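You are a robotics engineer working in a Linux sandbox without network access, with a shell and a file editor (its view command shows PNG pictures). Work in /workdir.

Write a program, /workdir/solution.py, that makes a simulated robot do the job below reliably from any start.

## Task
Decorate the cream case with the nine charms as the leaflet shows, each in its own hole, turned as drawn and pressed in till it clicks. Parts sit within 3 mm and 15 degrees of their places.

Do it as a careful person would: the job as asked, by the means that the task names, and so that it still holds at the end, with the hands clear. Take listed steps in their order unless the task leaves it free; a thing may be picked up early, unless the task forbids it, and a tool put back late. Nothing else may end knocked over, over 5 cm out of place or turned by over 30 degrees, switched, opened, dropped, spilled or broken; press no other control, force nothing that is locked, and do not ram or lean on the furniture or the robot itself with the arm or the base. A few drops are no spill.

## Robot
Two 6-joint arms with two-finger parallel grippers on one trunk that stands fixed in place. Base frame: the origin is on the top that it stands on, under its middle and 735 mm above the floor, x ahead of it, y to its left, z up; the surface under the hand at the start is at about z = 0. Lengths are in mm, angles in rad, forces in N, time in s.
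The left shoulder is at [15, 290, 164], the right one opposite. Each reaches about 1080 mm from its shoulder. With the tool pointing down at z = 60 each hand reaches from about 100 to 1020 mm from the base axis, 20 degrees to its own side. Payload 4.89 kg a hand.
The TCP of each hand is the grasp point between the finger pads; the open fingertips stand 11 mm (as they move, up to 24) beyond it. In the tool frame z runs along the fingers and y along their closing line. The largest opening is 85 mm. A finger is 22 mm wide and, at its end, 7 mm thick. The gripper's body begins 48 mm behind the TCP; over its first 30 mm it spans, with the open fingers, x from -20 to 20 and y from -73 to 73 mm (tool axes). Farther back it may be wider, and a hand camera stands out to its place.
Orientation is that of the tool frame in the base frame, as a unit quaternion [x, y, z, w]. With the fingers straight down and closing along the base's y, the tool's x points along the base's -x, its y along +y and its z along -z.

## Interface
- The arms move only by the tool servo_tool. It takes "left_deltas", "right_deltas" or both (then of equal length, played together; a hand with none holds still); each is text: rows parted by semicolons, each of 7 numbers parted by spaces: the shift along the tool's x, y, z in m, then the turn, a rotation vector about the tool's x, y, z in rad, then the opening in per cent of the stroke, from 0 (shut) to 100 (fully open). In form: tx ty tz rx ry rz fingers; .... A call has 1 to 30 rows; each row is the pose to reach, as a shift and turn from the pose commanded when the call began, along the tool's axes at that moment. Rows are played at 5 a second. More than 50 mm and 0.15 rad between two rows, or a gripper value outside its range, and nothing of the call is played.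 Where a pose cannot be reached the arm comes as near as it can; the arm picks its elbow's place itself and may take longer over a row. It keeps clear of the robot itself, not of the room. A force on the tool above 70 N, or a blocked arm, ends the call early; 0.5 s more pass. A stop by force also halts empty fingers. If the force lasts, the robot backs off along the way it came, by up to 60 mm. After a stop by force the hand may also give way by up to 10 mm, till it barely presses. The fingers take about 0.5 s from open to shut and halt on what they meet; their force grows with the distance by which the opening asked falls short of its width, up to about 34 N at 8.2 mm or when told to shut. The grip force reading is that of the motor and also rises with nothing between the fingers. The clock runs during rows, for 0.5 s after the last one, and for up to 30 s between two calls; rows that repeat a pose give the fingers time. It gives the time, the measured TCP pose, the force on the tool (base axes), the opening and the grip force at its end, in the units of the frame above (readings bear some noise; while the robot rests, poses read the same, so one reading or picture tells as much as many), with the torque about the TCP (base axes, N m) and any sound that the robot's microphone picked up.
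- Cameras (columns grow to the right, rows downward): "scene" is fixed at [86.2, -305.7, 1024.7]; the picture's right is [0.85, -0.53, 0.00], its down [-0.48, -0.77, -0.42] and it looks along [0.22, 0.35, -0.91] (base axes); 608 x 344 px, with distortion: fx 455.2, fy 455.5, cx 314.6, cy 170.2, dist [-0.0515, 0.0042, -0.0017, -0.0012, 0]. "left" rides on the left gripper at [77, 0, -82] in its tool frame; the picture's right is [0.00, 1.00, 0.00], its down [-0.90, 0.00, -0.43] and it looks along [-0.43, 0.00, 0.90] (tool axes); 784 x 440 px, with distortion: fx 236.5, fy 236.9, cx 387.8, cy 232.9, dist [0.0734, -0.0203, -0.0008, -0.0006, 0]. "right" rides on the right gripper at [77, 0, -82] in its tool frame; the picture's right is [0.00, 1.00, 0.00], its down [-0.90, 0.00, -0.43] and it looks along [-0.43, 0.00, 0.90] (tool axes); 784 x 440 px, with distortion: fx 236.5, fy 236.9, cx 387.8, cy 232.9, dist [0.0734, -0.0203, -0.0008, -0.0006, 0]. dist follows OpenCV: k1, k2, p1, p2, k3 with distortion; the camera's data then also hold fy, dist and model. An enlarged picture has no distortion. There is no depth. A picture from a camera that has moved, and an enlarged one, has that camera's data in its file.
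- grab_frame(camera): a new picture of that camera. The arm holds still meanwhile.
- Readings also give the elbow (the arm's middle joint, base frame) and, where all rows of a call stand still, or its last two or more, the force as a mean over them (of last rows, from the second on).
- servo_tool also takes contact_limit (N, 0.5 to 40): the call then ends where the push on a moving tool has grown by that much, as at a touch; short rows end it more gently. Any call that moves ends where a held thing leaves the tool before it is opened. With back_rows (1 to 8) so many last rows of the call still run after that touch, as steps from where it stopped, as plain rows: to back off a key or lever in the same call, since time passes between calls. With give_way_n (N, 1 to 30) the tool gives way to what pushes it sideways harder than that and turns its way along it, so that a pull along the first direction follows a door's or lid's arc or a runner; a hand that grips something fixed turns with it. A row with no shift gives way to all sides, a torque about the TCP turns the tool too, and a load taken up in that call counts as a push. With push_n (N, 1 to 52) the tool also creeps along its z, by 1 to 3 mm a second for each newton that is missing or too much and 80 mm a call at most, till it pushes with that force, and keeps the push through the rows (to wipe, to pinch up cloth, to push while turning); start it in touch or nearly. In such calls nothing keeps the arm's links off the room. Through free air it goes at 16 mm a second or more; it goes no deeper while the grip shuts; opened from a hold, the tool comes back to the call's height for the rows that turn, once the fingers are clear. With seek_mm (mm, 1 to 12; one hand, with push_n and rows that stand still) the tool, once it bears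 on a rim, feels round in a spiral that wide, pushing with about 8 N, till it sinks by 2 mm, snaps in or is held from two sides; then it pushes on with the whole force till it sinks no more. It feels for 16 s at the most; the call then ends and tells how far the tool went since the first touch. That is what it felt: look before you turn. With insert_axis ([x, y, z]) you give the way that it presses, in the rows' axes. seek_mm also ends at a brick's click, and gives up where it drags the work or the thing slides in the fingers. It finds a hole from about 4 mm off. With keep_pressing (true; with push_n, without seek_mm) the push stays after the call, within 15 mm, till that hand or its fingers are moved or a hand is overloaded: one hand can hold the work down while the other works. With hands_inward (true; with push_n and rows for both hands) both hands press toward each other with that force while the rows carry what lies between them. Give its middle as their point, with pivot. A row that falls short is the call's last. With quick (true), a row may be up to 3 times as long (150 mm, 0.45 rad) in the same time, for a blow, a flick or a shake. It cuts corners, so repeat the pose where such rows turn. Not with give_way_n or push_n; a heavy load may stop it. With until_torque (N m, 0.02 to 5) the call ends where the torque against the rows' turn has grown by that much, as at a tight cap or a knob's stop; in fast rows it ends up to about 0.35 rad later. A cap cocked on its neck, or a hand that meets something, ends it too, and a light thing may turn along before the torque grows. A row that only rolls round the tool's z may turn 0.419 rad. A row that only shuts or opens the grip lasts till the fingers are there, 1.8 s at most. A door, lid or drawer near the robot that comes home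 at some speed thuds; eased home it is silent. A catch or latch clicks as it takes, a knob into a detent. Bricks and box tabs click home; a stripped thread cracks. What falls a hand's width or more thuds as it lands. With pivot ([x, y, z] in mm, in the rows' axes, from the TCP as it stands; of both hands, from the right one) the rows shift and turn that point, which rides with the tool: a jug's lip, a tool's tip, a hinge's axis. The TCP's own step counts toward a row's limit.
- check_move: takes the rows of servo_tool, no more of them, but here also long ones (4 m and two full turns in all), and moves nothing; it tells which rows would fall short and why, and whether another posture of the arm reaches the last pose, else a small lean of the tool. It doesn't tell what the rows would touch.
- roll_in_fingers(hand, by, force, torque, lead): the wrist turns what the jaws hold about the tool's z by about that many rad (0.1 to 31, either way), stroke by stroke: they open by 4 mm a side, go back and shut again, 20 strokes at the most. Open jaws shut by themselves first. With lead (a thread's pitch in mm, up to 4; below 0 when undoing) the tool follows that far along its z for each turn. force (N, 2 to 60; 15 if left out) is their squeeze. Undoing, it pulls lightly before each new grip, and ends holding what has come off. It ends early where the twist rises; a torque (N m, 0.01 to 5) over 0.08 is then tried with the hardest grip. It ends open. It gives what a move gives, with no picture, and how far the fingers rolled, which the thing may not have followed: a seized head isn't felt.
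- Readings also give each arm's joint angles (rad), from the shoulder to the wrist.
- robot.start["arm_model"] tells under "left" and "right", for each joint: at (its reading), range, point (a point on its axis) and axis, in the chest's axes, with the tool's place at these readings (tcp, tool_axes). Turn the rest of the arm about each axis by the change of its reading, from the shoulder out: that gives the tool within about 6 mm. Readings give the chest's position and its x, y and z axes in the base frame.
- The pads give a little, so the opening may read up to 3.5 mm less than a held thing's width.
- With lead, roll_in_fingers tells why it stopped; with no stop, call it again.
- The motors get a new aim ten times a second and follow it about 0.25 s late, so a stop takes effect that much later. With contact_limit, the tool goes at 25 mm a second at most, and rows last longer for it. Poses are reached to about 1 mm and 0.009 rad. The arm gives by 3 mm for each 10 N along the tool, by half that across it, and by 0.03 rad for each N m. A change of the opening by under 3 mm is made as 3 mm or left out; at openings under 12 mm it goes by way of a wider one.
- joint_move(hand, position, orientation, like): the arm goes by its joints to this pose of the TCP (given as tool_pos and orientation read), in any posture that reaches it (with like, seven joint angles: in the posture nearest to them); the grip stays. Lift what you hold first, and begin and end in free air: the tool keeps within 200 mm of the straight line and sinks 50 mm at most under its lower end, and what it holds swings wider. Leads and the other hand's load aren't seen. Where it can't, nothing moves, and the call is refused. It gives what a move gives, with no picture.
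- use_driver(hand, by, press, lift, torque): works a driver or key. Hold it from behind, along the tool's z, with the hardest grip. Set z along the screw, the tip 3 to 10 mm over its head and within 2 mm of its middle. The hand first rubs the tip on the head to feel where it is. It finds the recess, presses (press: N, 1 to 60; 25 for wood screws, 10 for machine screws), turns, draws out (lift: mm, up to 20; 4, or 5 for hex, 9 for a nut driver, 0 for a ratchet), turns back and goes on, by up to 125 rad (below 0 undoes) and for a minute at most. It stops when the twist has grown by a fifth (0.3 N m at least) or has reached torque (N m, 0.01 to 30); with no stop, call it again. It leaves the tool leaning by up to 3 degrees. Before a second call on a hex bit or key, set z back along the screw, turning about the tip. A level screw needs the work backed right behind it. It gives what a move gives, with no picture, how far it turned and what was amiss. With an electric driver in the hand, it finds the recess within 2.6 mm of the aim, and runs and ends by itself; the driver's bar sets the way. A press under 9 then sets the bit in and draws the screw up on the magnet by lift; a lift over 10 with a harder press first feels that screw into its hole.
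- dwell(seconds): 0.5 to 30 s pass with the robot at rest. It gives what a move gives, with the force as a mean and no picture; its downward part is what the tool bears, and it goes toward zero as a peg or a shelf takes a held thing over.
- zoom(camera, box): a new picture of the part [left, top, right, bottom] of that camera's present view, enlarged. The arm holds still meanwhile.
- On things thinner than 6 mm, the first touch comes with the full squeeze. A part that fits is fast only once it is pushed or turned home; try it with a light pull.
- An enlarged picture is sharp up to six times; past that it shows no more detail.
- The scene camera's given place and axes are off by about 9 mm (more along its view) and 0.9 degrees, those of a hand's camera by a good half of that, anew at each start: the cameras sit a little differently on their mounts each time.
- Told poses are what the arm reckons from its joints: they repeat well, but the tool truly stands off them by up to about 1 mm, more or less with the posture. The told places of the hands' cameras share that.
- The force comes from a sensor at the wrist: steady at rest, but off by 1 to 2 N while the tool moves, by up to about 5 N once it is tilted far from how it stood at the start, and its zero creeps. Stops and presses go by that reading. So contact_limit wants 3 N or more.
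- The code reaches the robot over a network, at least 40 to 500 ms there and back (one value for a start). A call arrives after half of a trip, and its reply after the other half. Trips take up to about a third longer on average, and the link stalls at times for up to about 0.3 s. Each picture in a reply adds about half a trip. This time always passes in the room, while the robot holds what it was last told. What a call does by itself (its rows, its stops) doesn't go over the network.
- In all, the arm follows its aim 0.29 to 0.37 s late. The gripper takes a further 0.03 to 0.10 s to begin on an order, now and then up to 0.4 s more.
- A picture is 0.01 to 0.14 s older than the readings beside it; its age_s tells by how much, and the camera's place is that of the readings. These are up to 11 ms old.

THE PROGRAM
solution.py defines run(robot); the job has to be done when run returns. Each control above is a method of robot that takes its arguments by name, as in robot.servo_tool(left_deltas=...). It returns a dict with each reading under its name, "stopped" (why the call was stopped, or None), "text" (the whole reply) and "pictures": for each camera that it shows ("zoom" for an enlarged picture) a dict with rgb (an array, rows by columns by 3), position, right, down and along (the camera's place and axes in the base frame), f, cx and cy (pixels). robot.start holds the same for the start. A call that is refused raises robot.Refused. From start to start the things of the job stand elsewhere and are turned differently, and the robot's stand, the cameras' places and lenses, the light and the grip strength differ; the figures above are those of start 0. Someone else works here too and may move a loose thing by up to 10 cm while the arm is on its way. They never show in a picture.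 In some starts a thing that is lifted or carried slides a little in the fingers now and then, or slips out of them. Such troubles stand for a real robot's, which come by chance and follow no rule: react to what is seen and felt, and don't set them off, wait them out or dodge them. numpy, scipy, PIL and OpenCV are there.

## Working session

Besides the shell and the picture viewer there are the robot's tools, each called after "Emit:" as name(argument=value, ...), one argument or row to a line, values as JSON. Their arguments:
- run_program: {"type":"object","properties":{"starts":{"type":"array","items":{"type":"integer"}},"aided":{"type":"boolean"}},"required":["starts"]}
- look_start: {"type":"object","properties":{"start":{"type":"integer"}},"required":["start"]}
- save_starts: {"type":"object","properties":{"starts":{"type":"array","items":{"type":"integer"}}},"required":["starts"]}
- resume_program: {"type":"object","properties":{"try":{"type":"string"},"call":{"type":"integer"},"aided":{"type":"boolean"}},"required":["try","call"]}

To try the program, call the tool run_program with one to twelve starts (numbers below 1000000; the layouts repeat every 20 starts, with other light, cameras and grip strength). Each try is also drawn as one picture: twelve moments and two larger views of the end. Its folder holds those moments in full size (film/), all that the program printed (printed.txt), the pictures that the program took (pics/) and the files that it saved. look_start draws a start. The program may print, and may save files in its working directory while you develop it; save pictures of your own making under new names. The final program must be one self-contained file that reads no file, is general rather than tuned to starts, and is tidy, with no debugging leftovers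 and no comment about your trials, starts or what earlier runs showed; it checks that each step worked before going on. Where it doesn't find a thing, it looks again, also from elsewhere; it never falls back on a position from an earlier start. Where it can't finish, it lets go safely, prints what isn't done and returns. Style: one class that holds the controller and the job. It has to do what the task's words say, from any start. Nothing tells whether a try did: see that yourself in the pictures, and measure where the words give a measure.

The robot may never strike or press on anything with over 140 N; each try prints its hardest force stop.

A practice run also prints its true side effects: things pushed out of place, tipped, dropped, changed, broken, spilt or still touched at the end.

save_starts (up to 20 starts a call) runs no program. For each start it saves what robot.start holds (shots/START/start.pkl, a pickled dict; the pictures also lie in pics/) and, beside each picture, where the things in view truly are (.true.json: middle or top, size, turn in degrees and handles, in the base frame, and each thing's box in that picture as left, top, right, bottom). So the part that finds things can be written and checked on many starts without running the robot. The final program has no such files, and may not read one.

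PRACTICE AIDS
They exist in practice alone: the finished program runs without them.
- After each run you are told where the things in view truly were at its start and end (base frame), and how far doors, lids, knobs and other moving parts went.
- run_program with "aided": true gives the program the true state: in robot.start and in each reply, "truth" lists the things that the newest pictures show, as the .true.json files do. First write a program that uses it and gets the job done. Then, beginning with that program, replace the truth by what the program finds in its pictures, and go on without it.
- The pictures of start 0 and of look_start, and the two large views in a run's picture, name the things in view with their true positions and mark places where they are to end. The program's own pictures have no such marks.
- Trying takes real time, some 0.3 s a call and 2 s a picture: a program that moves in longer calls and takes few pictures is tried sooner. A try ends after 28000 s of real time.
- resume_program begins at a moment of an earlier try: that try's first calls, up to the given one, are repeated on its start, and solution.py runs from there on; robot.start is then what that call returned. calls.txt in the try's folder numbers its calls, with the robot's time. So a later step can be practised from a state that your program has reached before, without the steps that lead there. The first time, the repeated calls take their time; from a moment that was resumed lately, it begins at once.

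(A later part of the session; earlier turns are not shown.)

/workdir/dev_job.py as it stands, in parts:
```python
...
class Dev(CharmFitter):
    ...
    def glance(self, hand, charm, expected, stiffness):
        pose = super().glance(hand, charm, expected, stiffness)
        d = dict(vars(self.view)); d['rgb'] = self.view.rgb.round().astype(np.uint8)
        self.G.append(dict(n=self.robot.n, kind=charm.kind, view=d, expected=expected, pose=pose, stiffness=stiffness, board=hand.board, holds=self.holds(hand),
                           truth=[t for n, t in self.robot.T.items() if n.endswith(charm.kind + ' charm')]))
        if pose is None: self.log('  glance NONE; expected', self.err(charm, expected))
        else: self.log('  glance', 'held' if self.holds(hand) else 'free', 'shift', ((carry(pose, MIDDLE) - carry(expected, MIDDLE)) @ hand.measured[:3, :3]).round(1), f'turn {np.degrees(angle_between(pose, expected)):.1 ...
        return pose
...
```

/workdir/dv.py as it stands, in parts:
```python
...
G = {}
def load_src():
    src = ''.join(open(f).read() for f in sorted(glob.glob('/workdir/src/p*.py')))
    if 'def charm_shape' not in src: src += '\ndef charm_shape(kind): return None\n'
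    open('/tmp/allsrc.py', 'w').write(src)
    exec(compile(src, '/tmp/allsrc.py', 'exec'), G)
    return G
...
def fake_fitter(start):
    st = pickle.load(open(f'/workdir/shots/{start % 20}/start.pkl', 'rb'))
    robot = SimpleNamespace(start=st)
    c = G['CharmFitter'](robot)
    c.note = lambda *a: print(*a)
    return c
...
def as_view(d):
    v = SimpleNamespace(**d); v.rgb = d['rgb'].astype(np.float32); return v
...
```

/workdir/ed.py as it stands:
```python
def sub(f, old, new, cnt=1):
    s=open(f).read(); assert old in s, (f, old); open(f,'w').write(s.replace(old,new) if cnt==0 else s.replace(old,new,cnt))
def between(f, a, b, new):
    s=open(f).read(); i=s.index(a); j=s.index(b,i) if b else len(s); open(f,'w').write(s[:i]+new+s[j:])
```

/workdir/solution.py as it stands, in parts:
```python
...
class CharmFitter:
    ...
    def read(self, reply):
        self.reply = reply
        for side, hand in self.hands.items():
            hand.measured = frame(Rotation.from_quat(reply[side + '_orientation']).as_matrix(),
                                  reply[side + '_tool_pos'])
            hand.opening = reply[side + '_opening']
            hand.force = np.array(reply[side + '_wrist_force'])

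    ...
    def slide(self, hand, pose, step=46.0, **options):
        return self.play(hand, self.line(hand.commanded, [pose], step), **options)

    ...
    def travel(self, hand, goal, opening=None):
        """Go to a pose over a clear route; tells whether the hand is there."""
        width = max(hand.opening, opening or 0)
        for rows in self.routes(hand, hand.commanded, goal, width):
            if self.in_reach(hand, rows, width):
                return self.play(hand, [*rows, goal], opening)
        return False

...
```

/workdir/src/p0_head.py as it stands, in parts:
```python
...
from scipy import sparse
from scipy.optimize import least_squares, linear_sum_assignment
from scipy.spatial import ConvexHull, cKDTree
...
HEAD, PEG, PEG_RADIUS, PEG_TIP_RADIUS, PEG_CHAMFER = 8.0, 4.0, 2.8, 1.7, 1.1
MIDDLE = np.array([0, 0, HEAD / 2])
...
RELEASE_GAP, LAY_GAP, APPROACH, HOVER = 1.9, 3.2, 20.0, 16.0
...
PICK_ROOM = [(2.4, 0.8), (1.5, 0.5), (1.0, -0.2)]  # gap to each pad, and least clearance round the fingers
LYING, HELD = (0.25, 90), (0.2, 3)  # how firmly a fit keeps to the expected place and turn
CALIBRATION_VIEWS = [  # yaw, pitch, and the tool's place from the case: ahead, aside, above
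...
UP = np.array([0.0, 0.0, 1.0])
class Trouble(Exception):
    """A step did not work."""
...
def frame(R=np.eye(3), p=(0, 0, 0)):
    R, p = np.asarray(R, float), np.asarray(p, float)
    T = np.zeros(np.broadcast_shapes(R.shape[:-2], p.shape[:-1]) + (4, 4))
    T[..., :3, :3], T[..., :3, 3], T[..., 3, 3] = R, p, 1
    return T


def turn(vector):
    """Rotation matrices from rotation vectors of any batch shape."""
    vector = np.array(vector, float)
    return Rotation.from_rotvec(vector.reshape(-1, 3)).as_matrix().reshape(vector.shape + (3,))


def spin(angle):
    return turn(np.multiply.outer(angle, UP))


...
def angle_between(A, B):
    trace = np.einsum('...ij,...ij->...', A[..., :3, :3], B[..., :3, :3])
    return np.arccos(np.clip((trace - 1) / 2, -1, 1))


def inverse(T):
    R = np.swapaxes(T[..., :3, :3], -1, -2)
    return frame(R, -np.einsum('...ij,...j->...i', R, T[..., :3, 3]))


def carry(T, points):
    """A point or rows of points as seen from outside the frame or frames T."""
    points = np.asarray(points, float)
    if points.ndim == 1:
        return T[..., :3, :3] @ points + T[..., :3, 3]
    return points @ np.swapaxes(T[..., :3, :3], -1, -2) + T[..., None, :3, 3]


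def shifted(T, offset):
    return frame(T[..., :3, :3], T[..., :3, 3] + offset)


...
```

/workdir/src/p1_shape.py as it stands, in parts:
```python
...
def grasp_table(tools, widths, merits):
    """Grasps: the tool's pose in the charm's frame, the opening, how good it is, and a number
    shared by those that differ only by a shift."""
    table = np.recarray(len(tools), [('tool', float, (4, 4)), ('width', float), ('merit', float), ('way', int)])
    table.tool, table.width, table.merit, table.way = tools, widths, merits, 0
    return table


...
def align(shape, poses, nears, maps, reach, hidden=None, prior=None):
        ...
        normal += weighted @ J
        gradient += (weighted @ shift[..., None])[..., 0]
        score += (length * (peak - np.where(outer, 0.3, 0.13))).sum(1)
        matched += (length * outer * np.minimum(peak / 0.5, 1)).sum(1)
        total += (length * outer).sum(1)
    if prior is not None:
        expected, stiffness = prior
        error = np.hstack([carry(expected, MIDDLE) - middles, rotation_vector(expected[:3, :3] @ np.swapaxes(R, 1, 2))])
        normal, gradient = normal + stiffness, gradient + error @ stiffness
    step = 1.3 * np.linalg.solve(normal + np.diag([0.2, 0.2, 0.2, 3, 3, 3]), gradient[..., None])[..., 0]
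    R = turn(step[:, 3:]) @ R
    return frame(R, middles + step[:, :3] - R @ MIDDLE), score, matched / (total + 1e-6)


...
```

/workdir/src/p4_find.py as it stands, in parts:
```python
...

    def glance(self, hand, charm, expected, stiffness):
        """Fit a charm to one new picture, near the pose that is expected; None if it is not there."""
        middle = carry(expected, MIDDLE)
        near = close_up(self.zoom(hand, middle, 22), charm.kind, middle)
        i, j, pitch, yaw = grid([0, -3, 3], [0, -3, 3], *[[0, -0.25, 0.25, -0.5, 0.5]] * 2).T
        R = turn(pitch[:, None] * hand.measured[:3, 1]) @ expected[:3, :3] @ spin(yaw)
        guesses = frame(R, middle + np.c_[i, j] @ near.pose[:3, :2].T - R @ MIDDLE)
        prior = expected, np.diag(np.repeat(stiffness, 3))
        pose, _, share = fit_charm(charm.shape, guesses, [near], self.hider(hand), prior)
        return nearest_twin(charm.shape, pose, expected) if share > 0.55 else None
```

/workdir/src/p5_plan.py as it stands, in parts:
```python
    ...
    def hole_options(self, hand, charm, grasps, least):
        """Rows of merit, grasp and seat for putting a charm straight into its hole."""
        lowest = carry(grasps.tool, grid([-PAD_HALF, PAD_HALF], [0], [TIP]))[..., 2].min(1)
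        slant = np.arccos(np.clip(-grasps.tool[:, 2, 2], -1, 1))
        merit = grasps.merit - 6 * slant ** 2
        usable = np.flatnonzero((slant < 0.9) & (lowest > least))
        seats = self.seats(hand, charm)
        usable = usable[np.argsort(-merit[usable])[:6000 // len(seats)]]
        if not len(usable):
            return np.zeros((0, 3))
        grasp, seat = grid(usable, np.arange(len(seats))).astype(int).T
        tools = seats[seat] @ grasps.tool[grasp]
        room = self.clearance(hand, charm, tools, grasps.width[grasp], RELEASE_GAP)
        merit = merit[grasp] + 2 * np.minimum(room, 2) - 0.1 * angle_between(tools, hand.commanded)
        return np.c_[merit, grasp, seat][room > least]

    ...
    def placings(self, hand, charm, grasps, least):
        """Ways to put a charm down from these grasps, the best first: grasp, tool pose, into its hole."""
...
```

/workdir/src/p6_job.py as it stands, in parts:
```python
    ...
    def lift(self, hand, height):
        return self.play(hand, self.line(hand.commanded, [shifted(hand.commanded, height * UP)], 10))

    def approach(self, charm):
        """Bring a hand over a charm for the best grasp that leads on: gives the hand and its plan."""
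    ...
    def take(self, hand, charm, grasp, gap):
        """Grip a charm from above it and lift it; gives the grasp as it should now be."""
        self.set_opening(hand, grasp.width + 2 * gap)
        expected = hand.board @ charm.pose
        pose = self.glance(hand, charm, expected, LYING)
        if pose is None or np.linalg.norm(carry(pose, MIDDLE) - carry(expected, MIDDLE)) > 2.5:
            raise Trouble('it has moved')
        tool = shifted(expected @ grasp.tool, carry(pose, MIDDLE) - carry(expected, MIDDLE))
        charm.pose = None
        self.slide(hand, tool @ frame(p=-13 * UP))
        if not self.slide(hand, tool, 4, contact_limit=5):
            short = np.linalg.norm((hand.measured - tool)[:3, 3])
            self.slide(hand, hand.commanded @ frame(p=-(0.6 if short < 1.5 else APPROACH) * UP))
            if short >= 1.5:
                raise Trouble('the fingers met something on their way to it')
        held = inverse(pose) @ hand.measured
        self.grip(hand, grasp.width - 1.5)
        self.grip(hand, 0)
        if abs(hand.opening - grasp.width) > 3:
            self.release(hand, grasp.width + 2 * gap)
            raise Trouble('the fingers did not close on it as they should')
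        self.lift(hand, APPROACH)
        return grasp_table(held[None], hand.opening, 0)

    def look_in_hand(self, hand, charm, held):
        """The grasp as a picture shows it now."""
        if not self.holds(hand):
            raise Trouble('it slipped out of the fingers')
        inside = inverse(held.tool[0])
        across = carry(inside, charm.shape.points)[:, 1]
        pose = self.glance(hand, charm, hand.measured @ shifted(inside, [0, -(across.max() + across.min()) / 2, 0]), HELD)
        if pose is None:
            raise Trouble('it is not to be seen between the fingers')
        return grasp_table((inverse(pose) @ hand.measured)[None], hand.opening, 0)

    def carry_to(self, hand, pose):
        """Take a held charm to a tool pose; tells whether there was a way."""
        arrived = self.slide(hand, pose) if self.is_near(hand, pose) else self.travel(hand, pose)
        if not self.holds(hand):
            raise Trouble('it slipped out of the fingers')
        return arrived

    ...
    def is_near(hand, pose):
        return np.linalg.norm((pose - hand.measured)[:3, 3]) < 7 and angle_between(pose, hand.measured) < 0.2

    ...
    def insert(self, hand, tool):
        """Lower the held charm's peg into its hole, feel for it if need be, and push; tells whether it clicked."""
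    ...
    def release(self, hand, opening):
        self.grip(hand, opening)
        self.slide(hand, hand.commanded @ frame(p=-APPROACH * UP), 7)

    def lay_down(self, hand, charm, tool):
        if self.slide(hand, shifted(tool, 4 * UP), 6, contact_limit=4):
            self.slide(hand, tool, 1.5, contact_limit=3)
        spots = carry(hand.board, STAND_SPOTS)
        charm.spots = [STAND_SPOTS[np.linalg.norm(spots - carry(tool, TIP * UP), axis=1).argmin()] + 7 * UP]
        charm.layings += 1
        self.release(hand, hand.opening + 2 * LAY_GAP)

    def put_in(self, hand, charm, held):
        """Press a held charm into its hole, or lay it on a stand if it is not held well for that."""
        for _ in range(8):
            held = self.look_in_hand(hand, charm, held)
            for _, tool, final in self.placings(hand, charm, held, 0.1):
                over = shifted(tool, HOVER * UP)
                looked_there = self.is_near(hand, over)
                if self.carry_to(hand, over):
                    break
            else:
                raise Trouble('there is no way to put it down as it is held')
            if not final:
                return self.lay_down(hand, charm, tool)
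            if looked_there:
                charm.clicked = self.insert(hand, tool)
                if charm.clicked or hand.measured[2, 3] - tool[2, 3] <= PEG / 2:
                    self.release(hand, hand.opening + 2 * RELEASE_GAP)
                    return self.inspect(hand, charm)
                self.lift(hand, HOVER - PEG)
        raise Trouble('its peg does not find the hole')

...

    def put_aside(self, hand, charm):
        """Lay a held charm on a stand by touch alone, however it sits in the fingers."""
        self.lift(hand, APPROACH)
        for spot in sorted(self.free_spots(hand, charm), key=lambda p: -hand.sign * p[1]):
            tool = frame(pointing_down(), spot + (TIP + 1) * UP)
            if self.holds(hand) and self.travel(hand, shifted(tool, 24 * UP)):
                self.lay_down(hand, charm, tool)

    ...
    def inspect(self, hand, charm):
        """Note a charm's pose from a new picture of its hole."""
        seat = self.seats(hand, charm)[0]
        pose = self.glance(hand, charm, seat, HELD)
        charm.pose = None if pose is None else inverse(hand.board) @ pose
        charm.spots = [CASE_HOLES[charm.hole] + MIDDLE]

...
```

```bash
cd /workdir && blk(){ awk -v a=$2 -v b=$3 '{n=substr($1,2)+0; if(n>=a&&n<=b) print}' runs/$1/log.txt | cut -c1-190; echo; }; blk 022_start1 121 164; blk 022_start1 267 295; blk 022_start1 430 460; blk 022_start2 411 470;  blk 022_start4 653 710; blk 022_start1 526 560; cat t26.py
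```

```text
[121 144s]   glance free shift [ 0.2 -0.3  0.2] turn 1.3 err [-1.  -0.3 -0.6] tilt 0.6 yaw 0.2
[121 144s] RESULT flower True 
[121 144s] ATTEMPT star 0
[130 154s]  examine star [-120.  -86.   13.] True tilt 0 err [-0.6  0.1 -0.7] tilt 0.3 yaw -0.5
[133 161s]  approach right HOLE gap 2.4 w 17.4 grip 5.0 lean 0 slant 0 room 6.2
[135 163s]   glance free shift [-0.4 -0.  -0.2] turn 0.6 err [-0.5 -0.3 -0.4] tilt 0.2 yaw -0.2
[140 170s]    play False {} to go [ 0.3  0.1 -0.5] F [ 0.  -0.1  0.1] op 0.0  row 2 (right hand): the held thing left the tool
[140 170s]   took 0.0
[140 170s] RESULT star False it slipped out of the fingers
[140 170s] ATTEMPT star 1
[149 178s]  examine star [-121.  -85.   14.] True tilt 30 err [-1.2  0.1 -0.8] tilt 0.1 yaw -0.2
[153 188s]  approach right HOLE gap 2.4 w 18.3 grip 4.0 lean 30 slant 0 room 5.1
[156 192s]   glance free shift [-0.3 -0.1 -0.2] turn 0.4 err [-1.2  0.3 -0.5] tilt -0.2 yaw -0.2
[161 200s]   took 18.9
[162 200s]   glance held shift [ 0.  -0.1  0. ] turn 1.9 err [-1.3  0.2  0.3] tilt 2.1 yaw -0.6
[164 204s]    play False {} to go [96.5 36.9 -9.7] F [0.4 0.  0.6] op 0.0  row 12 (right hand): the held thing left the tool
[164 204s] RESULT star False it slipped out of the fingers
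[164 204s] ATTEMPT star 2

[267 335s]   glance free shift [-0.5  0.3 -0.1] turn 0.6 err [-0.6  0.3 -0.1] tilt 0.6 yaw 0.1
[267 335s] RESULT heart True 
[267 335s] ATTEMPT diamond 0
[278 348s]  examine diamond [-120.  222.   13.] True tilt 0 err [ 0.3 -0.  -0.3] tilt 0.2 yaw 0.3
[281 353s]  approach left HOLE gap 2.4 w 12.0 grip 4.0 lean 10 slant 10 room 6.0
[283 354s]   glance free shift [0.1 0.3 0.1] turn 0.3 err [ 0.2  0.3 -0.4] tilt 0.2 yaw 0.6
[288 362s]   took 12.4
[289 362s]   glance held shift [0.9 0.3 0.6] turn 22.3 err [ 0.  -0.3 -0.7] tilt 20.4 yaw -2.8
[291 366s]   lay
[295 372s] RESULT diamond False 
[295 372s] ATTEMPT diamond 1

[430 566s]   glance free shift [-0.1 -0.1  0. ] turn 1.1 err [-0.1  0.1 -0.4] tilt 1.0 yaw -0.4
[430 566s] RESULT hexagon True 
[430 566s] ATTEMPT sun 0
[439 575s]  examine sun [-136.  148.    7.] True tilt 2 err [-0.2  0.3 -0.5] tilt 1.6 yaw -0.0
[442 583s]  approach left HOLE gap 2.4 w 17.4 grip 5.0 lean 2 slant 0 room 6.1
[444 584s]   glance free shift [-0.3  0.  -0.1] turn 0.3 err [ 0.1  0.4 -0.3] tilt 1.3 yaw -0.1
[449 592s]   took 18.4
[450 592s]   glance held shift [-0.5  0.3 -0.3] turn 6.8 err [ 0.   0.7 -0.4] tilt -1.4 yaw -0.1
[452 596s]   lay
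[456 602s] RESULT sun False 
[456 602s] ATTEMPT sun 1

[411 485s]   glance free shift [ 0.3 -0.   0.3] turn 3.2 err [ 0.2 -0.9 -0.3] tilt 2.7 yaw -0.7
[411 485s] RESULT clover True 
[411 485s] ATTEMPT hexagon 0
[420 493s]  examine hexagon [ -8. 240.  13.] True tilt 1 err [ 0.4 -0.4 -0.9] tilt 0.8 yaw 0.3
[423 498s]  approach left HOLE gap 2.4 w 15.3 grip 5.0 lean 1 slant 0 room 5.4
[425 499s]   glance free shift [-0.1  0.3 -0. ] turn 0.8 err [ 0.6 -0.1 -0.9] tilt 0.4 yaw 0.3
[430 506s]   took 15.7
[431 506s]   glance held shift [-0.5  0.  -0.3] turn 2.5 err [ 1.4 -0.1 -0.7] tilt -2.0 yaw 1.4
[434 509s]   glance held shift [-0.1  0.   0. ] turn 1.7 err [ 0.9 -0.  -0.5] tilt -0.4 yaw 0.1
[437 513s]   glance held shift [-0.1  0.   0. ] turn 2.0 err [ 0.3 -1.4 -0.4] tilt 1.1 yaw 0.8
[440 517s]   glance held shift [0. 0. 0.] turn 2.9 err [-0.5 -1.4 -0.8] tilt 1.9 yaw 0.1
[443 520s]   glance held shift [-0.  0.  0.] turn 2.5 err [ 1.1 -1.1 -1.6] tilt 0.3 yaw 0.8
[446 524s]   glance held shift [0. 0. 0.] turn 2.5 err [ 0.4 -1.5 -1.4] tilt 0.4 yaw -0.6
[449 528s]   glance held shift [-0.  0.  0.] turn 2.8 err [ 0.7 -1.3 -0.8] tilt 0.6 yaw 0.8
[452 532s]   glance held shift [ 0. -0.  0.] turn 2.5 err [ 0.3 -1.5 -1.7] tilt 0.4 yaw -0.5
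[457 539s]   lay
[459 542s]    play False {'contact_limit': 3} to go [-0.  -0.2 -4.5] F [-0.4 -0.4  0.3] op 15.7  row 3 (left hand): CONTACT
[461 545s] RESULT hexagon False its peg does not find the hole
[461 545s] ATTEMPT hexagon 1
[470 551s]  examine hexagon [ 78. 168.  25.] True tilt 1 err [ 0.9 -0.3 -0.3] tilt 1.4 yaw -0.1

[653 793s]   glance free shift [ 0.3 -0.2  0.1] turn 1.9 err [ 0.3 -0.2 -0.5] tilt 1.6 yaw -0.1
[653 793s] RESULT hexagon True 
[653 793s] ATTEMPT sun 0
[662 804s]  examine sun [ 32. 242.  13.] True tilt 1 err [-0.2 -0.  -0.4] tilt 0.7 yaw -0.1
[665 810s]  approach left HOLE gap 2.4 w 17.4 grip 4.8 lean 1 slant 0 room 6.3
[668 813s]   glance free shift [0.1 0.2 0.1] turn 0.2 err [ 0.   0.1 -0.5] tilt 0.5 yaw -0.0
[673 820s]   took 18.4
[674 820s]   glance held shift [-0.4  0.1 -0.3] turn 5.6 err [ 0.1 -0.1 -0.3] tilt 0.3 yaw 0.4
[676 824s]   lay
[680 829s] RESULT sun False 
[680 829s] ATTEMPT sun 1
[689 836s]  examine sun [ 78. 168.  25.] True tilt 2 err [-0.2  0.5 -0.5] tilt 1.6 yaw -0.3
[692 842s]  approach left HOLE gap 2.4 w 17.4 grip 4.8 lean 2 slant 0 room 5.9
[695 844s]   glance free shift [0.  0.  0.1] turn 0.6 err [-0.2  0.5 -0.6] tilt 1.2 yaw 0.2
[700 851s]   took 18.0
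[701 851s]   glance held shift [-0.3 -0.1 -0.1] turn 4.8 err [ 0.2  0.1 -0.2] tilt 2.4 yaw -1.8
[703 855s]   lay
[705 858s]    play False {'contact_limit': 3} to go [0.2 0.3 0.1] F [-0.3  0.2  0.5] op 18.0  row 3 (left hand): CONTACT
[707 860s] RESULT sun False 
[707 860s] ATTEMPT sun 2

[526 700s]   glance free shift [-0.1 -0.1  0. ] turn 3.7 err [-1.1  0.  -0.5] tilt 3.6 yaw 0.3
[526 700s] RESULT arrow True 
[526 700s] ATTEMPT review 0
[529 704s]   glance free shift [-0.6  0.2 -0.3] turn 5.7 err [-0.2  0.1 -0.3] tilt 5.6 yaw -1.3
[530 704s]   glance free shift [-0.4  0.5 -0.2] turn 1.6 err [-0.1  0.6 -0.3] tilt 1.5 yaw 0.6
[531 704s]   glance free shift [-1.3  0.7 -0.4] turn 16.1 err [ 1.   0.9 -0.1] tilt 16.1 yaw -0.9
[532 704s]   glance free shift [-0.9  1.  -0.4] turn 15.6 err [ 0.5  1.5 -0. ] tilt 15.6 yaw -0.4
[533 704s]   glance free shift [-0.8 -0.3 -0.2] turn 11.2 err [ 0.3 -0.6 -0.3] tilt 11.1 yaw -1.1
[534 704s]   glance free shift [-0.4  0.2 -0.3] turn 3.6 err [-0.4  0.1 -0.2] tilt 1.4 yaw -0.3
[535 704s]   glance free shift [ 0.   0.9 -0.3] turn 12.9 err [-1.2  1.3 -0.2] tilt 12.7 yaw -1.6
[536 704s]   glance free shift [ 0.1 -0.1 -0.2] turn 12.6 err [-1.3 -0.3 -0.2] tilt 12.5 yaw -0.3
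[537 704s]   glance free shift [0.5 0.  0. ] turn 14.7 err [-1.8 -0.  -0.4] tilt 14.7 yaw 1.5
[537 704s] RESULT review False flower hexagon
[537 704s] ATTEMPT flower 1
[548 725s]  examine flower [14.  0. 36.] True tilt 1 err [ 0.1  0.2 -0.1] tilt 0.7 yaw 0.2
[548 725s] RESULT flower True 
[548 725s] ATTEMPT hexagon 1
[557 736s]  examine hexagon [-60.   0.  36.] True tilt 2 err [ 0.3  0.4 -0.3] tilt 1.6 yaw 0.5
[557 736s] RESULT hexagon True 
[559 741s] END done 9 tries 15 cpu 73

from dv import *
globals().update(load_src())
np.set_printoptions(suppress=True,precision=1)
GL=pickle.load(open(sys.argv[1]+'/glances.pkl','rb')); S={k:charm_shape(k) for k in COLOURS}
ims=[]
for g in GL:
    if g['n'] in map(int,sys.argv[2:]):
        v=as_view(g['view']); P=g['pose'] if g['pose'] is not None else g['expected']
        for name,Q in (('exp',g['expected']),('fit',P)):
            tool=inverse(Q)@v.tool
            print(g['n'],g['kind'],name,'corners z',carry(tool, grid([-PAD_HALF, PAD_HALF], [0], [TIP]))[..., 2],'slant',np.degrees(np.arccos(-tool[2,2])).round(1),'rot',np.degrees(rotation_vector(v.tool[:3,:3].T@Q[:3,:3]@g['expected'][:3,:3].T@v.tool[:3,:3])), 'mid',carry(inverse(tool),MIDDLE), g['truth'][0].get('tilt'))
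        near=close_up(v,g['kind'],carry(P,MIDDLE)); ims.append(overlay(S[g['kind']],P,near,240))
while len(ims)%5: ims.append(ims[0]*0)
save('gl.png',np.vstack([np.hstack(ims[i:i+5]) for i in range(0,len(ims),5)]))
```

```bash
cd /workdir && export OMP_NUM_THREADS=1 OPENBLAS_NUM_THREADS=1 && blk(){ awk -v a=$2 -v b=$3 '{n=substr($1,2)+0; if(n>=a&&n<=b) print}' runs/$1/log.txt | cut -c1-190; echo; }; blk 022_start7 324 360; blk 022_start3 303 368; blk 022_start6 266 290
python - <<'E'
from ed import *
sub('src/p1_shape.py', """        normal, gradient = normal + stiffness, gradient + error @ stiffness
""", """        normal, gradient = normal + stiffness, gradient + error @ stiffness
        score -= PF * np.sum(error @ stiffness * error, 1)
""")
E
cat > t35.py <<'E'
from dv import *
globals().update(load_src())
from multiprocessing import Pool
import itertools
c=fake_fitter(0); h=c.hands['left']; A=[]
for f in sorted(glob.glob('runs/018*')+glob.glob('runs/02[12]*')):
    last=None
    for g in pickle.load(open(f+'/glances.pkl','rb')):
        cat='lying' if g['stiffness'][1]>50 else ('held1' if last is not None and last['stiffness'][1]>50 else 'held2') if g['holds'] else 'seat'
        if cat=='held2' and last is not None and 'exp0' in last: g['exp0']=last['exp0']
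        if cat=='held1': g['exp0']=inverse(g['view']['tool'])@g['expected']
        if 'exp0' in g: g['expected']=g['view']['tool']@g['exp0']
        g['cat']=cat; g['run']=f; last=g
        if g['truth'] and g['pose'] is not None and cat!='lying': A.append(g)
print(len(A))
def job(a):
    g,K,pf=a; G['PF']=pf; v=as_view(g['view']); h.board=g['board']; h.measured=v.tool; c.zoom=lambda *a: v
    ch=c.charms[g['kind']]; p=c.glance(h,ch,g['expected'],K)
    if p is None: return [np.nan]*4
    t=g['truth'][0]; lo,hi=ch.shape.outline.min(0),ch.shape.outline.max(0); best=None
    for k in range(ch.shape.symmetry):
        Q=p@frame(spin(k*2*np.pi/ch.shape.symmetry)); d=carry(Q,[*((lo+hi)/2),2.0])-t['centre']
        dy=(np.degrees(np.arctan2(Q[1,0],Q[0,0]))-t['yaw']+180)%360-180
        if best is None or abs(dy)<abs(best[3]): best=[np.hypot(*d[:2]),d[2]+0.4,np.degrees(np.arccos(np.clip(Q[2,2],-1,1)))-t.get('tilt',0),dy]
    return best
cats=np.array([g['cat'] for g in A])
with Pool(2) as p:
    for K,pf in eval(sys.argv[1]):
        E=np.abs(np.array(p.map(job,[(g,K,pf) for g in A])))
        print(K,pf,*[f"| {k} n{(cats==k).sum()} none {np.isnan(E[cats==k,0]).sum()} "+' '.join(f'{n} {np.nanquantile(E[cats==k,j],.9):.1f}/{np.nanmax(E[cats==k,j]):.1f}' for j,n in enumerate(['xy','z','tilt','yaw'])) for k in ('held1','held2','seat')],sep='\n   ')
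E
time python t35.py "[((0.2,3),0),((0.5,30),3),((1,90),3),((1,250),2)]"
```

```text
[327 475s]    play False {} to go [ 2.6 -2.3  2. ] F [ 0.2  0.3 -0.2] op 25.9  
[336 484s]  examine clover [-146.    0.    7.] False
[348 497s]  survey left 4
[359 510s]  survey right 3

[303 366s] RESULT raindrop False 
[303 366s] ATTEMPT raindrop 2
[312 374s]  examine raindrop [  78. -168.   25.] True tilt 38 err [0.6 0.1 0.7] tilt 1.3 yaw 0.4
[315 378s]  approach right HOLE gap 2.4 w 18.2 grip 1.7 lean 38 slant 0 room 1.6
[318 381s]   glance free shift [-0.2 -0.2 -0. ] turn 0.3 err [ 0.4 -0.1  0.5] tilt 1.2 yaw 0.0
[323 388s]   took 17.9
[324 388s]   glance held shift [-0.1 -0.2  0. ] turn 1.7 err [ 0.7 -0.1 -0.5] tilt 0.2 yaw -1.2
[328 395s]   glance held shift [-0.  -0.2  0.1] turn 1.0 err [ 0.4 -0.3  0.4] tilt 0.4 yaw -0.0
[331 400s]    play False {'pressing': True, 'contact_limit': 8} to go [-0.3  0.2 -2.3] F [ 0.4 -0.1  1.5] op 17.9  row 6 (right hand): CONTACT
[334 405s]   push False [-0.   0.5 -3.3] [-0.2  1.4  1.4]
[334 405s]   enter False [-0.   0.5 -3.3] [-0.2  1.4  1.4]
[337 408s]   glance free shift [-0.3 -1.  -0.2] turn 26.9 err [ 0.6  0.7 -0.6] tilt 1.2 yaw -3.2
[337 408s] RESULT raindrop False 
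[337 408s] ATTEMPT raindrop 3
[346 416s]  examine raindrop [ -5. -22.  36.] True tilt 1 err [0.2 0.2 0.5] tilt 0.8 yaw -0.4
[349 423s]  approach right HOLE gap 2.4 w 18.6 grip 3.8 lean 1 slant 0 room 2.2
[352 426s]   glance free shift [0.  0.2 0. ] turn 0.1 err [0.1 0.1 0.5] tilt 0.8 yaw -0.5
[357 434s]   took 18.9
[358 434s]   glance held shift [-0.2 -0.2 -0.1] turn 0.8 err [ 0.2  0.2 -0.2] tilt 0.2 yaw -0.6
[361 436s]   glance held shift [-0.  -0.2  0.1] turn 0.5 err [ 0.6  0.4 -0.3] tilt 0.3 yaw -0.2
[366 444s]   push True [ 0.3  0.3 -0.7] [ 0.4 -0.4 -0.2]
[366 444s]   enter True [ 0.3  0.3 -0.7] [ 0.4 -0.4 -0.2]

[276 330s]  examine clover [-132.  186.   13.] True tilt 1 err [-0.   0.  -0.5] tilt 0.6 yaw -0.4
[279 336s]  approach left HOLE gap 2.4 w 15.6 grip 5.0 lean 1 slant 0 room 6.3
[281 337s]   glance free shift [0.  0.2 0. ] turn 0.2 err [ 0.   0.2 -0.6] tilt 0.7 yaw -0.3
[286 344s]   took 1.9
[286 344s] RESULT clover False it slipped out of the fingers
[286 344s] ATTEMPT clover 1

363
(0.2, 3)
   0
   | held1 n103 none 0 xy 1.1/1.8 z 0.9/1.6 tilt 3.5/30.5 yaw 2.4/4.4
   | held2 n109 none 0 xy 1.4/2.5 z 1.0/2.1 tilt 3.8/23.9 yaw 1.9/4.8
   | seat n151 none 0 xy 1.4/2.7 z 0.7/1.1 tilt 14.6/18.6 yaw 1.3/3.2
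(0.5, 30)
   3
   | held1 n103 none 0 xy 1.0/1.5 z 0.9/1.6 tilt 3.2/9.3 yaw 1.8/2.9
   | held2 n109 none 0 xy 1.3/2.5 z 1.0/2.3 tilt 2.8/5.7 yaw 1.5/3.7
   | seat n151 none 0 xy 1.0/1.5 z 0.6/0.9 tilt 2.6/5.7 yaw 0.8/29.6
(1, 90)
   3
   | held1 n103 none 4 xy 1.0/1.5 z 0.8/1.7 tilt 3.4/9.3 yaw 1.4/7.0
   | held2 n109 none 5 xy 1.3/2.4 z 0.9/2.1 tilt 2.5/5.2 yaw 1.4/7.1
   | seat n151 none 1 xy 1.0/1.4 z 0.6/0.8 tilt 1.3/3.3 yaw 1.2/3.1
(1, 250)
   2
   | held1 n103 none 4 xy 1.0/1.4 z 0.9/1.7 tilt 3.7/8.5 yaw 1.2/7.6
   | held2 n109 none 7 xy 1.3/2.4 z 0.9/2.1 tilt 2.7/5.1 yaw 1.5/8.0
   | seat n151 none 1 xy 1.0/1.4 z 0.6/0.8 tilt 0.4/1.3 yaw 1.6/5.0
real	4m35.715s
user	8m15.372s
sys	0m13.711s
```

```bash
cd /workdir && export OMP_NUM_THREADS=1 OPENBLAS_NUM_THREADS=1 && grep -E "examine clover" runs/022_start7/log.txt; python - <<'E'
from ed import *
sub('src/p4_find.py', "        prior = expected, np.diag(np.repeat(stiffness, 3))\n", """        axes = block_diag(np.eye(3), expected[:3, :3])
        prior = expected, axes @ np.diag(stiffness) @ axes.T
""")
sub('src/p0_head.py', "from scipy.optimize", "from scipy.linalg import block_diag\nfrom scipy.optimize")
sub('t35.py', "and cat!='lying'", "")
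sub('t35.py', "('held1','held2','seat')", "('lying','held1','held2','seat')")
E
time python t35.py "[((.5,.5,.5,50,50,3),3),((.5,.5,.5,25,25,3),4)]"
```

```text
[336 484s]  examine clover [-146.    0.    7.] False
[371 529s]  examine clover [-162.   54.    7.] True tilt 31 err [ 0.3 -0.3  0.1] tilt 1.4 yaw 0.1
506
(0.5, 0.5, 0.5, 50, 50, 3)
   3
   | lying n143 none 0 xy 0.9/1.5 z 0.7/1.2 tilt 2.2/4.4 yaw 1.5/84.6
   | held1 n103 none 0 xy 1.0/1.5 z 0.9/1.6 tilt 3.8/10.4 yaw 2.2/5.6
   | held2 n109 none 0 xy 1.3/2.5 z 1.0/2.3 tilt 2.5/5.5 yaw 2.0/3.5
   | seat n151 none 0 xy 1.0/1.4 z 0.6/0.9 tilt 1.8/4.4 yaw 0.8/4.1
(0.5, 0.5, 0.5, 25, 25, 3)
   4
   | lying n143 none 0 xy 0.9/1.5 z 0.8/1.2 tilt 2.5/16.0 yaw 1.5/81.3
   | held1 n103 none 0 xy 1.0/1.5 z 0.9/1.6 tilt 3.2/9.6 yaw 2.2/5.2
   | held2 n109 none 0 xy 1.3/2.5 z 1.0/2.3 tilt 2.5/5.7 yaw 1.8/4.2
   | seat n151 none 0 xy 1.0/1.4 z 0.6/0.9 tilt 3.3/10.2 yaw 0.8/4.2
real	3m28.467s
user	6m13.731s
sys	0m10.860s
```

```bash
cd /workdir && export OMP_NUM_THREADS=1 OPENBLAS_NUM_THREADS=1 && cat > /tmp/e3.py <<'E'
from ed import *
sub('src/p1_shape.py', "score -= PF * np", "score -= 3 * np")
sub('src/p0_head.py', "LYING, HELD = (0.25, 90), (0.2, 3)  # how firmly a fit keeps to the expected place and turn",
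    "FIRMNESS = np.diag([0.5, 0.5, 0.5, 50, 50, 3])  # how a fit keeps to the expected place, tilt and turn")
sub('src/p4_find.py', "def glance(self, hand, charm, expected, stiffness):", "def glance(self, hand, charm, expected):")
sub('src/p4_find.py', "axes @ np.diag(stiffness) @ axes.T", "axes @ FIRMNESS @ axes.T")
f='src/p6_job.py'
sub(f, '''        pose = self.glance(hand, charm, expected, LYING)
        if pose is None or np.linalg.norm(carry(pose, MIDDLE) - carry(expected, MIDDLE)) > 2.5:
            raise Trouble('it has moved')
        tool = shifted(expected @ grasp.tool, carry(pose, MIDDLE) - carry(expected, MIDDLE))
        charm.pose = None
''', '''        seen, charm.pose = self.glance(hand, charm, expected), None
        if seen is None or np.abs(carry(seen - expected, MIDDLE)).max() > 2.5 or angle_between(seen, expected) > 0.25:
            raise Trouble('it has moved')
        pose = shifted(expected, carry(seen - expected, MIDDLE))
        tool = pose @ grasp.tool
''')
sub(f, "        held = inverse(pose) @ hand.measured\n", "        inside = inverse(hand.measured) @ pose\n")
sub(f, "gives the grasp as it should now be", "gives its pose in the tool frame")
sub(f, '''        return grasp_table(held[None], hand.opening, 0)
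''', '''        across = carry(inside, charm.shape.points)[:, 1]
        return shifted(inside, [0, -(across.max() + across.min()) / 2, 0])
''')
between(f, "    def look_in_hand(", "    def carry_to(", '''    def look_in_hand(self, hand, charm, inside):
        """The held charm's pose in the tool frame as a picture shows it now."""
        pose = self.glance(hand, charm, hand.measured @ inside)
        if pose is None:
            raise Trouble('it is not to be seen between the fingers')
        return inverse(hand.measured) @ pose

''')
between(f, "    def put_in(", "    def put_aside(", '''    def put_in(self, hand, charm, inside):
        """Press a held charm into its hole, or lay it on a stand if it is not held well for that."""
        swivels = np.array([0, 0.05, -0.05, 0.1, -0.1])  # the hole rights a charm that is a little cocked
        for _ in range(5):
            inside = self.look_in_hand(hand, charm, inside)
            holds = frame(turn(swivels[:, None] * [0, 1, 0]) @ inside[:3, :3], inside[:3, 3])
            grasps = grasp_table(inverse(holds), hand.opening, -15 * np.abs(swivels))
            for _, tool, final in self.placings(hand, charm, grasps, -0.5):
                over = shifted(tool, HOVER * UP)
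                looked_there = self.is_near(hand, over)
                if self.carry_to(hand, over):
                    break
            else:
                raise Trouble('there is no way to put it down as it is held')
            if not final:
                return self.lay_down(hand, charm, tool)
            if looked_there:
                charm.clicked = self.insert(hand, tool)
                if charm.clicked or hand.measured[2, 3] - tool[2, 3] <= PEG / 2:
                    self.release(hand, hand.opening + 2 * RELEASE_GAP)
                    return self.inspect(hand, charm)
                self.lift(hand, HOVER - PEG)
        raise Trouble('its peg does not find the hole')

    def move(self, charm):
        """Take a charm to its hole, or to a stand where it will lie better for that."""
        hand, plan = self.approach(charm)
        inside = self.take(hand, charm, plan.grasp, plan.gap)
        charm.clicked = False
        if not self.carry_to(hand, shifted(plan.target, HOVER * UP)):
            raise Trouble('there is no way to carry it')
        if plan.final:
            self.put_in(hand, charm, inside)
        else:
            self.lay_down(hand, charm, plan.target)

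''')
sub(f, "self.glance(hand, charm, seat, HELD)", "self.glance(hand, charm, seat)")
sub(f, '''        arrived = self.slide(hand, pose) if self.is_near(hand, pose) else self.travel(hand, pose)
''', '''        move = self.slide if self.is_near(hand, pose) else self.travel
        arrived = self.holds(hand) and move(hand, pose)
''')
sub(f, "< 7 and angle_between(pose, hand.measured) < 0.2", "< 12 and angle_between(pose, hand.measured) < 0.35")
sub('src/p5_plan.py', '''        merit = merit[grasp] + 2 * np.minimum(room, 2) - 0.1 * angle_between(tools, hand.commanded)
''', '''        effort = angle_between(tools, hand.commanded)
        merit = merit[grasp] + 2 * np.minimum(room, 2) - 0.1 * effort + 2 * self.holds(hand) * (effort < 0.35)
''')
sub('src/p1_shape.py', "table.tool, table.width, table.merit, table.way = tools, widths, merits, 0", "table.tool, table.width, table.merit, table.way = tools, widths, merits, np.arange(len(tools))")
sub('dev_job.py', "def glance(self, hand, charm, expected, stiffness):\n        pose = super().glance(hand, charm, expected, stiffness)", "def glance(self, hand, charm, expected):\n        pose = super().glance(hand, charm, expected)")
sub('dev_job.py', " stiffness=stiffness,", "")
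E
PYTHONPATH=. python /tmp/e3.py && ./mk.sh dev_job.py && python -c "import ast;ast.parse(open('solution.py').read())"
```

```text
(no output)
```

Emit:
run_program(
  starts=[8,9,10,11,13,14],
  aided=true,
)

```text
start 8: the program ran to its end; ended at 664 s after 521 calls; force stops 0; side effects: none; picture: runs/023_start8/film.png
truly, at the start (base frame, mm): red heart charm middle [303.0, -266.0, 6.0], turned -21.0 degrees; yellow star charm middle [146.0, -141.0, 6.0], turned -153.0 degrees; pink flower charm middle [181.0, -222.0, 12.0], turned -115.0 degrees; green clover charm middle [392.0, 239.0, 12.0], turned 95.0 degrees; blue raindrop charm middle [237.0, -233.0, 12.0], turned -31.0 degrees; purple diamond charm middle [350.0, 235.0, 12.0], turned -116.0 degrees; black arrow charm middle [335.0, -215.0, 12.0], turned 2.0 degrees; orange sun charm middle [264.0, 233.0, 12.0], turned -116.0 degrees; teal hexagon charm middle [184.0, 118.0, 14.0], turned -95.0 degrees; charm case leaflet middle [571.0, -61.0, 133.0], turned -88.0 degrees; cream charm case middle [290.0, 5.0, 25.0], turned -90.0 degrees; steel case form middle [290.0, 5.0, 17.0], turned -90.0 degrees; charm case board middle [290.0, 5.0, 3.0], turned -90.0 degrees; charm stand middle [295.0, -152.0, 12.0], turned -90.0 degrees; charm stand middle [295.0, 163.0, 12.0], turned -90.0 degrees
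truly, at the end (base frame, mm): red heart charm middle [323.0, 27.0, 34.0], turned -91.0 degrees; yellow star charm middle [323.0, -18.0, 34.0], turned -163.0 degrees; pink flower charm middle [304.0, 5.0, 34.0], turned -32.0 degrees; green clover charm middle [285.0, 27.0, 34.0], turned 95.0 degrees; blue raindrop charm middle [286.0, -17.0, 34.0], turned -89.0 degrees; purple diamond charm middle [266.0, 5.0, 34.0], turned -89.0 degrees; black arrow charm middle [248.0, 27.0, 34.0], turned -90.0 degrees; orange sun charm middle [247.0, -17.0, 34.0], turned -120.0 degrees; teal hexagon charm middle [230.0, 5.0, 34.0], turned -29.0 degrees; charm stand middle [295.0, -152.0, 12.0], turned -90.0 degrees; charm stand middle [295.0, 163.0, 12.0], turned -90.0 degrees

start 9: the program ran to its end; ended at 600 s after 461 calls; force stops 0; side effects: none; picture: runs/023_start9/film.png
truly, at the start (base frame, mm): red heart charm middle [217.0, -286.0, 6.0], turned -133.0 degrees; yellow star charm middle [130.0, 126.0, 12.0], turned 161.0 degrees; pink flower charm middle [107.0, -202.0, 12.0], turned 179.0 degrees; green clover charm middle [91.0, 27.0, 8.0], turned -62.0 degrees; blue raindrop charm middle [177.0, -273.0, 6.0], turned 134.0 degrees; purple diamond charm middle [327.0, 273.0, 6.0], turned 135.0 degrees; black arrow charm middle [333.0, -91.0, 12.0], turned 36.0 degrees; orange sun charm middle [223.0, 229.0, 12.0], turned 62.0 degrees; teal hexagon charm middle [109.0, 197.0, 12.0], turned 1.0 degrees; charm case leaflet middle [526.0, -74.0, 133.0], turned -82.0 degrees; cream charm case middle [240.0, 5.0, 25.0], turned -90.0 degrees; steel case form middle [240.0, 5.0, 17.0], turned -90.0 degrees; charm stand middle [245.0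, -152.0, 12.0], turned -90.0 degrees; charm case board middle [240.0, 5.0, 3.0], turned -90.0 degrees; charm stand middle [245.0, 163.0, 12.0], turned -90.0 degrees
truly, at the end (base frame, mm): red heart charm middle [273.0, 27.0, 34.0], turned -90.0 degrees; yellow star charm middle [274.0, -17.0, 34.0], turned -88.0 degrees; pink flower charm middle [254.0, 5.0, 34.0], turned -28.0 degrees; green clover charm middle [235.0, 27.0, 34.0], turned 0.0 degrees; blue raindrop charm middle [236.0, -17.0, 34.0], turned -90.0 degrees; purple diamond charm middle [216.0, 5.0, 34.0], turned -90.0 degrees; black arrow charm middle [198.0, 27.0, 34.0], turned -89.0 degrees; orange sun charm middle [197.0, -17.0, 34.0], turned -117.0 degrees; teal hexagon charm middle [180.0, 5.0, 34.0], turned -150.0 degrees; charm stand middle [245.0, 163.0, 12.0], turned -90.0 degrees; charm stand middle [245.0, -152.0, 12.0], turned -90.0 degrees; charm case leaflet middle [526.0, -74.0, 133.0], turned -82.0 degrees

start 10: the program ran to its end; ended at 596 s after 472 calls; force stops 0; side effects: none; picture: runs/023_start10/film.png
truly, at the start (base frame, mm): red heart charm middle [373.0, -119.0, 12.0], turned -174.0 degrees; blue raindrop charm middle [391.0, -213.0, 9.0], turned 93.0 degrees; purple diamond charm middle [367.0, 190.0, 12.0], turned 177.0 degrees; black arrow charm middle [324.0, -266.0, 12.0], turned 155.0 degrees; charm case leaflet middle [507.0, -109.0, 133.0], turned -90.0 degrees
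truly, at the end (base frame, mm): red heart charm middle [273.0, -23.0, 34.0], turned -90.0 degrees; yellow star charm middle [272.0, -68.0, 34.0], turned 126.0 degrees; pink flower charm middle [254.0, -45.0, 34.0], turned -29.0 degrees; green clover charm middle [235.0, -23.0, 34.0], turned 5.0 degrees; blue raindrop charm middle [236.0, -67.0, 34.0], turned -93.0 degrees; purple diamond charm middle [216.0, -45.0, 34.0], turned 89.0 degrees; black arrow charm middle [198.0, -23.0, 34.0], turned -89.0 degrees; orange sun charm middle [197.0, -67.0, 34.0], turned 0.0 degrees; teal hexagon charm middle [180.0, -45.0, 34.0], turned 90.0 degrees; charm stand middle [245.0, -202.0, 12.0], turned -90.0 degrees; charm stand middle [245.0, 113.0, 12.0], turned -90.0 degrees; charm case leaflet middle [507.0, -109.0, 133.0], turned -90.0 degrees

start 11: the program ran to its end; ended at 475 s after 3557 calls; force stops 0; side effects: none; picture: runs/023_start11/film.png
truly, at the start (base frame, mm): red heart charm middle [462.0, -51.0, 12.0], turned 172.0 degrees; yellow star charm middle [391.0, 277.0, 6.0], turned 29.0 degrees; pink flower charm middle [234.0, -121.0, 14.0], turned -147.0 degrees; green clover charm middle [462.0, 253.0, 12.0], turned -108.0 degrees; blue raindrop charm middle [372.0, -250.0, 12.0], turned 74.0 degrees; purple diamond charm middle [216.0, 120.0, 12.0], turned -17.0 degrees; black arrow charm middle [339.0, -282.0, 6.0], turned 85.0 degrees; orange sun charm middle [279.0, 227.0, 12.0], turned 37.0 degrees; teal hexagon charm middle [236.0, 197.0, 12.0], turned 123.0 degrees; charm case leaflet middle [620.0, 123.0, 133.0], turned -93.0 degrees; charm stand middle [345.0, -153.0, 12.0], turned -90.0 degrees; cream charm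 case middle [340.0, 5.0, 25.0], turned -90.0 degrees; steel case form middle [340.0, 5.0, 17.0], turned -90.0 degrees; charm case board middle [340.0, 5.0, 3.0], turned -90.0 degrees; charm stand middle [345.0, 162.0, 12.0], turned -90.0 degrees
truly, at the end (base frame, mm): red heart charm middle [373.0, 27.0, 34.0], turned -89.0 degrees; yellow star charm middle [372.0, -17.0, 34.0], turned 54.0 degrees; pink flower charm middle [354.0, 5.0, 34.0], turned -148.0 degrees; green clover charm middle [462.0, 253.0, 12.0], turned -108.0 degrees; blue raindrop charm middle [372.0, -250.0, 12.0], turned 74.0 degrees; purple diamond charm middle [316.0, 5.0, 35.0], turned -90.0 degrees; black arrow charm middle [339.0, -282.0, 6.0], turned 85.0 degrees; orange sun charm middle [279.0, 227.0, 12.0], turned 37.0 degrees; teal hexagon charm middle [236.0, 197.0, 12.0], turned 123.0 degrees; charm stand middle [345.0, 162.0, 12.0], turned -90.0 degrees; cream charm case middle [340.0, 5.0, 25.0], turned -90.0 degrees; steel case form middle [340.0, 5.0, 17.0], turned -90.0 degrees; charm case board middle [340.0, 5.0, 3.0], turned -90.0 degrees; charm stand middle [345.0, -153.0, 12.0], turned -90.0 degrees; charm case leaflet middle [620.0, 123.0, 133.0], turned -93.0 degrees

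start 13: the program ran to its end; ended at 686 s after 504 calls; force stops 0; side effects: none; picture: runs/023_start13/film.png
truly, at the start (base frame, mm): red heart charm middle [250.0, -85.0, 12.0], turned 103.0 degrees; blue raindrop charm middle [335.0, -91.0, 12.0], turned -5.0 degrees; black arrow charm middle [257.0, -250.0, 12.0], turned 107.0 degrees; orange sun charm middle [307.0, 287.0, 6.0], turned -108.0 degrees; teal hexagon charm middle [269.0, 242.0, 12.0], turned -10.0 degrees; charm case leaflet middle [507.0, 67.0, 133.0], turned -89.0 degrees; charm stand middle [245.0, -153.0, 12.0], turned -90.0 degrees
truly, at the end (base frame, mm): red heart charm middle [273.0, 27.0, 34.0], turned -91.0 degrees; yellow star charm middle [274.0, -17.0, 34.0], turned -88.0 degrees; pink flower charm middle [254.0, 5.0, 34.0], turned -27.0 degrees; green clover charm middle [235.0, 27.0, 34.0], turned -179.0 degrees; blue raindrop charm middle [236.0, -17.0, 34.0], turned -87.0 degrees; purple diamond charm middle [216.0, 5.0, 34.0], turned 93.0 degrees; black arrow charm middle [198.0, 27.0, 34.0], turned -91.0 degrees; orange sun charm middle [197.0, -17.0, 34.0], turned -90.0 degrees; teal hexagon charm middle [180.0, 5.0, 34.0], turned -149.0 degrees; charm stand middle [245.0, 163.0, 12.0], turned -90.0 degrees; charm stand middle [245.0, -152.0, 12.0], turned -90.0 degrees; charm case leaflet middle [507.0, 67.0, 133.0], turned -89.0 degrees

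start 14: the program ran to its end; ended at 572 s after 457 calls; force stops 0; side effects: none; picture: runs/023_start14/film.png
truly, at the start (base frame, mm): red heart charm middle [364.0, -143.0, 12.0], turned -111.0 degrees; yellow star charm middle [84.0, 98.0, 8.0], turned -96.0 degrees; pink flower charm middle [185.0, 96.0, 12.0], turned 35.0 degrees; green clover charm middle [111.0, 176.0, 12.0], turned 137.0 degrees; blue raindrop charm middle [259.0, -228.0, 12.0], turned 166.0 degrees; purple diamond charm middle [371.0, 236.0, 12.0], turned -158.0 degrees; black arrow charm middle [338.0, -279.0, 6.0], turned 174.0 degrees; orange sun charm middle [251.0, 251.0, 12.0], turned -13.0 degrees; teal hexagon charm middle [314.0, 241.0, 12.0], turned -141.0 degrees; charm case leaflet middle [516.0, -70.0, 133.0], turned -96.0 degrees; charm stand middle [245.0, -152.0, 12.0], turned -90.0 degrees; charm stand middle [245.0, 163.0, 12.0], turned -90.0 degrees
truly, at the end (base frame, mm): red heart charm middle [273.0, 27.0, 34.0], turned -89.0 degrees; yellow star charm middle [274.0, -18.0, 34.0], turned -162.0 degrees; pink flower charm middle [254.0, 5.0, 34.0], turned -153.0 degrees; green clover charm middle [235.0, 27.0, 34.0], turned 91.0 degrees; blue raindrop charm middle [236.0, -17.0, 34.0], turned -88.0 degrees; purple diamond charm middle [216.0, 5.0, 34.0], turned 91.0 degrees; black arrow charm middle [198.0, 27.0, 34.0], turned -90.0 degrees; orange sun charm middle [197.0, -17.0, 34.0], turned 180.0 degrees; teal hexagon charm middle [180.0, 5.0, 34.0], turned -150.0 degrees; charm stand middle [245.0, 163.0, 12.0], turned -90.0 degrees; charm stand middle [245.0, -152.0, 12.0], turned -90.0 degrees; charm case leaflet middle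 [516.0, -70.0, 133.0], turned -96.0 degrees
```

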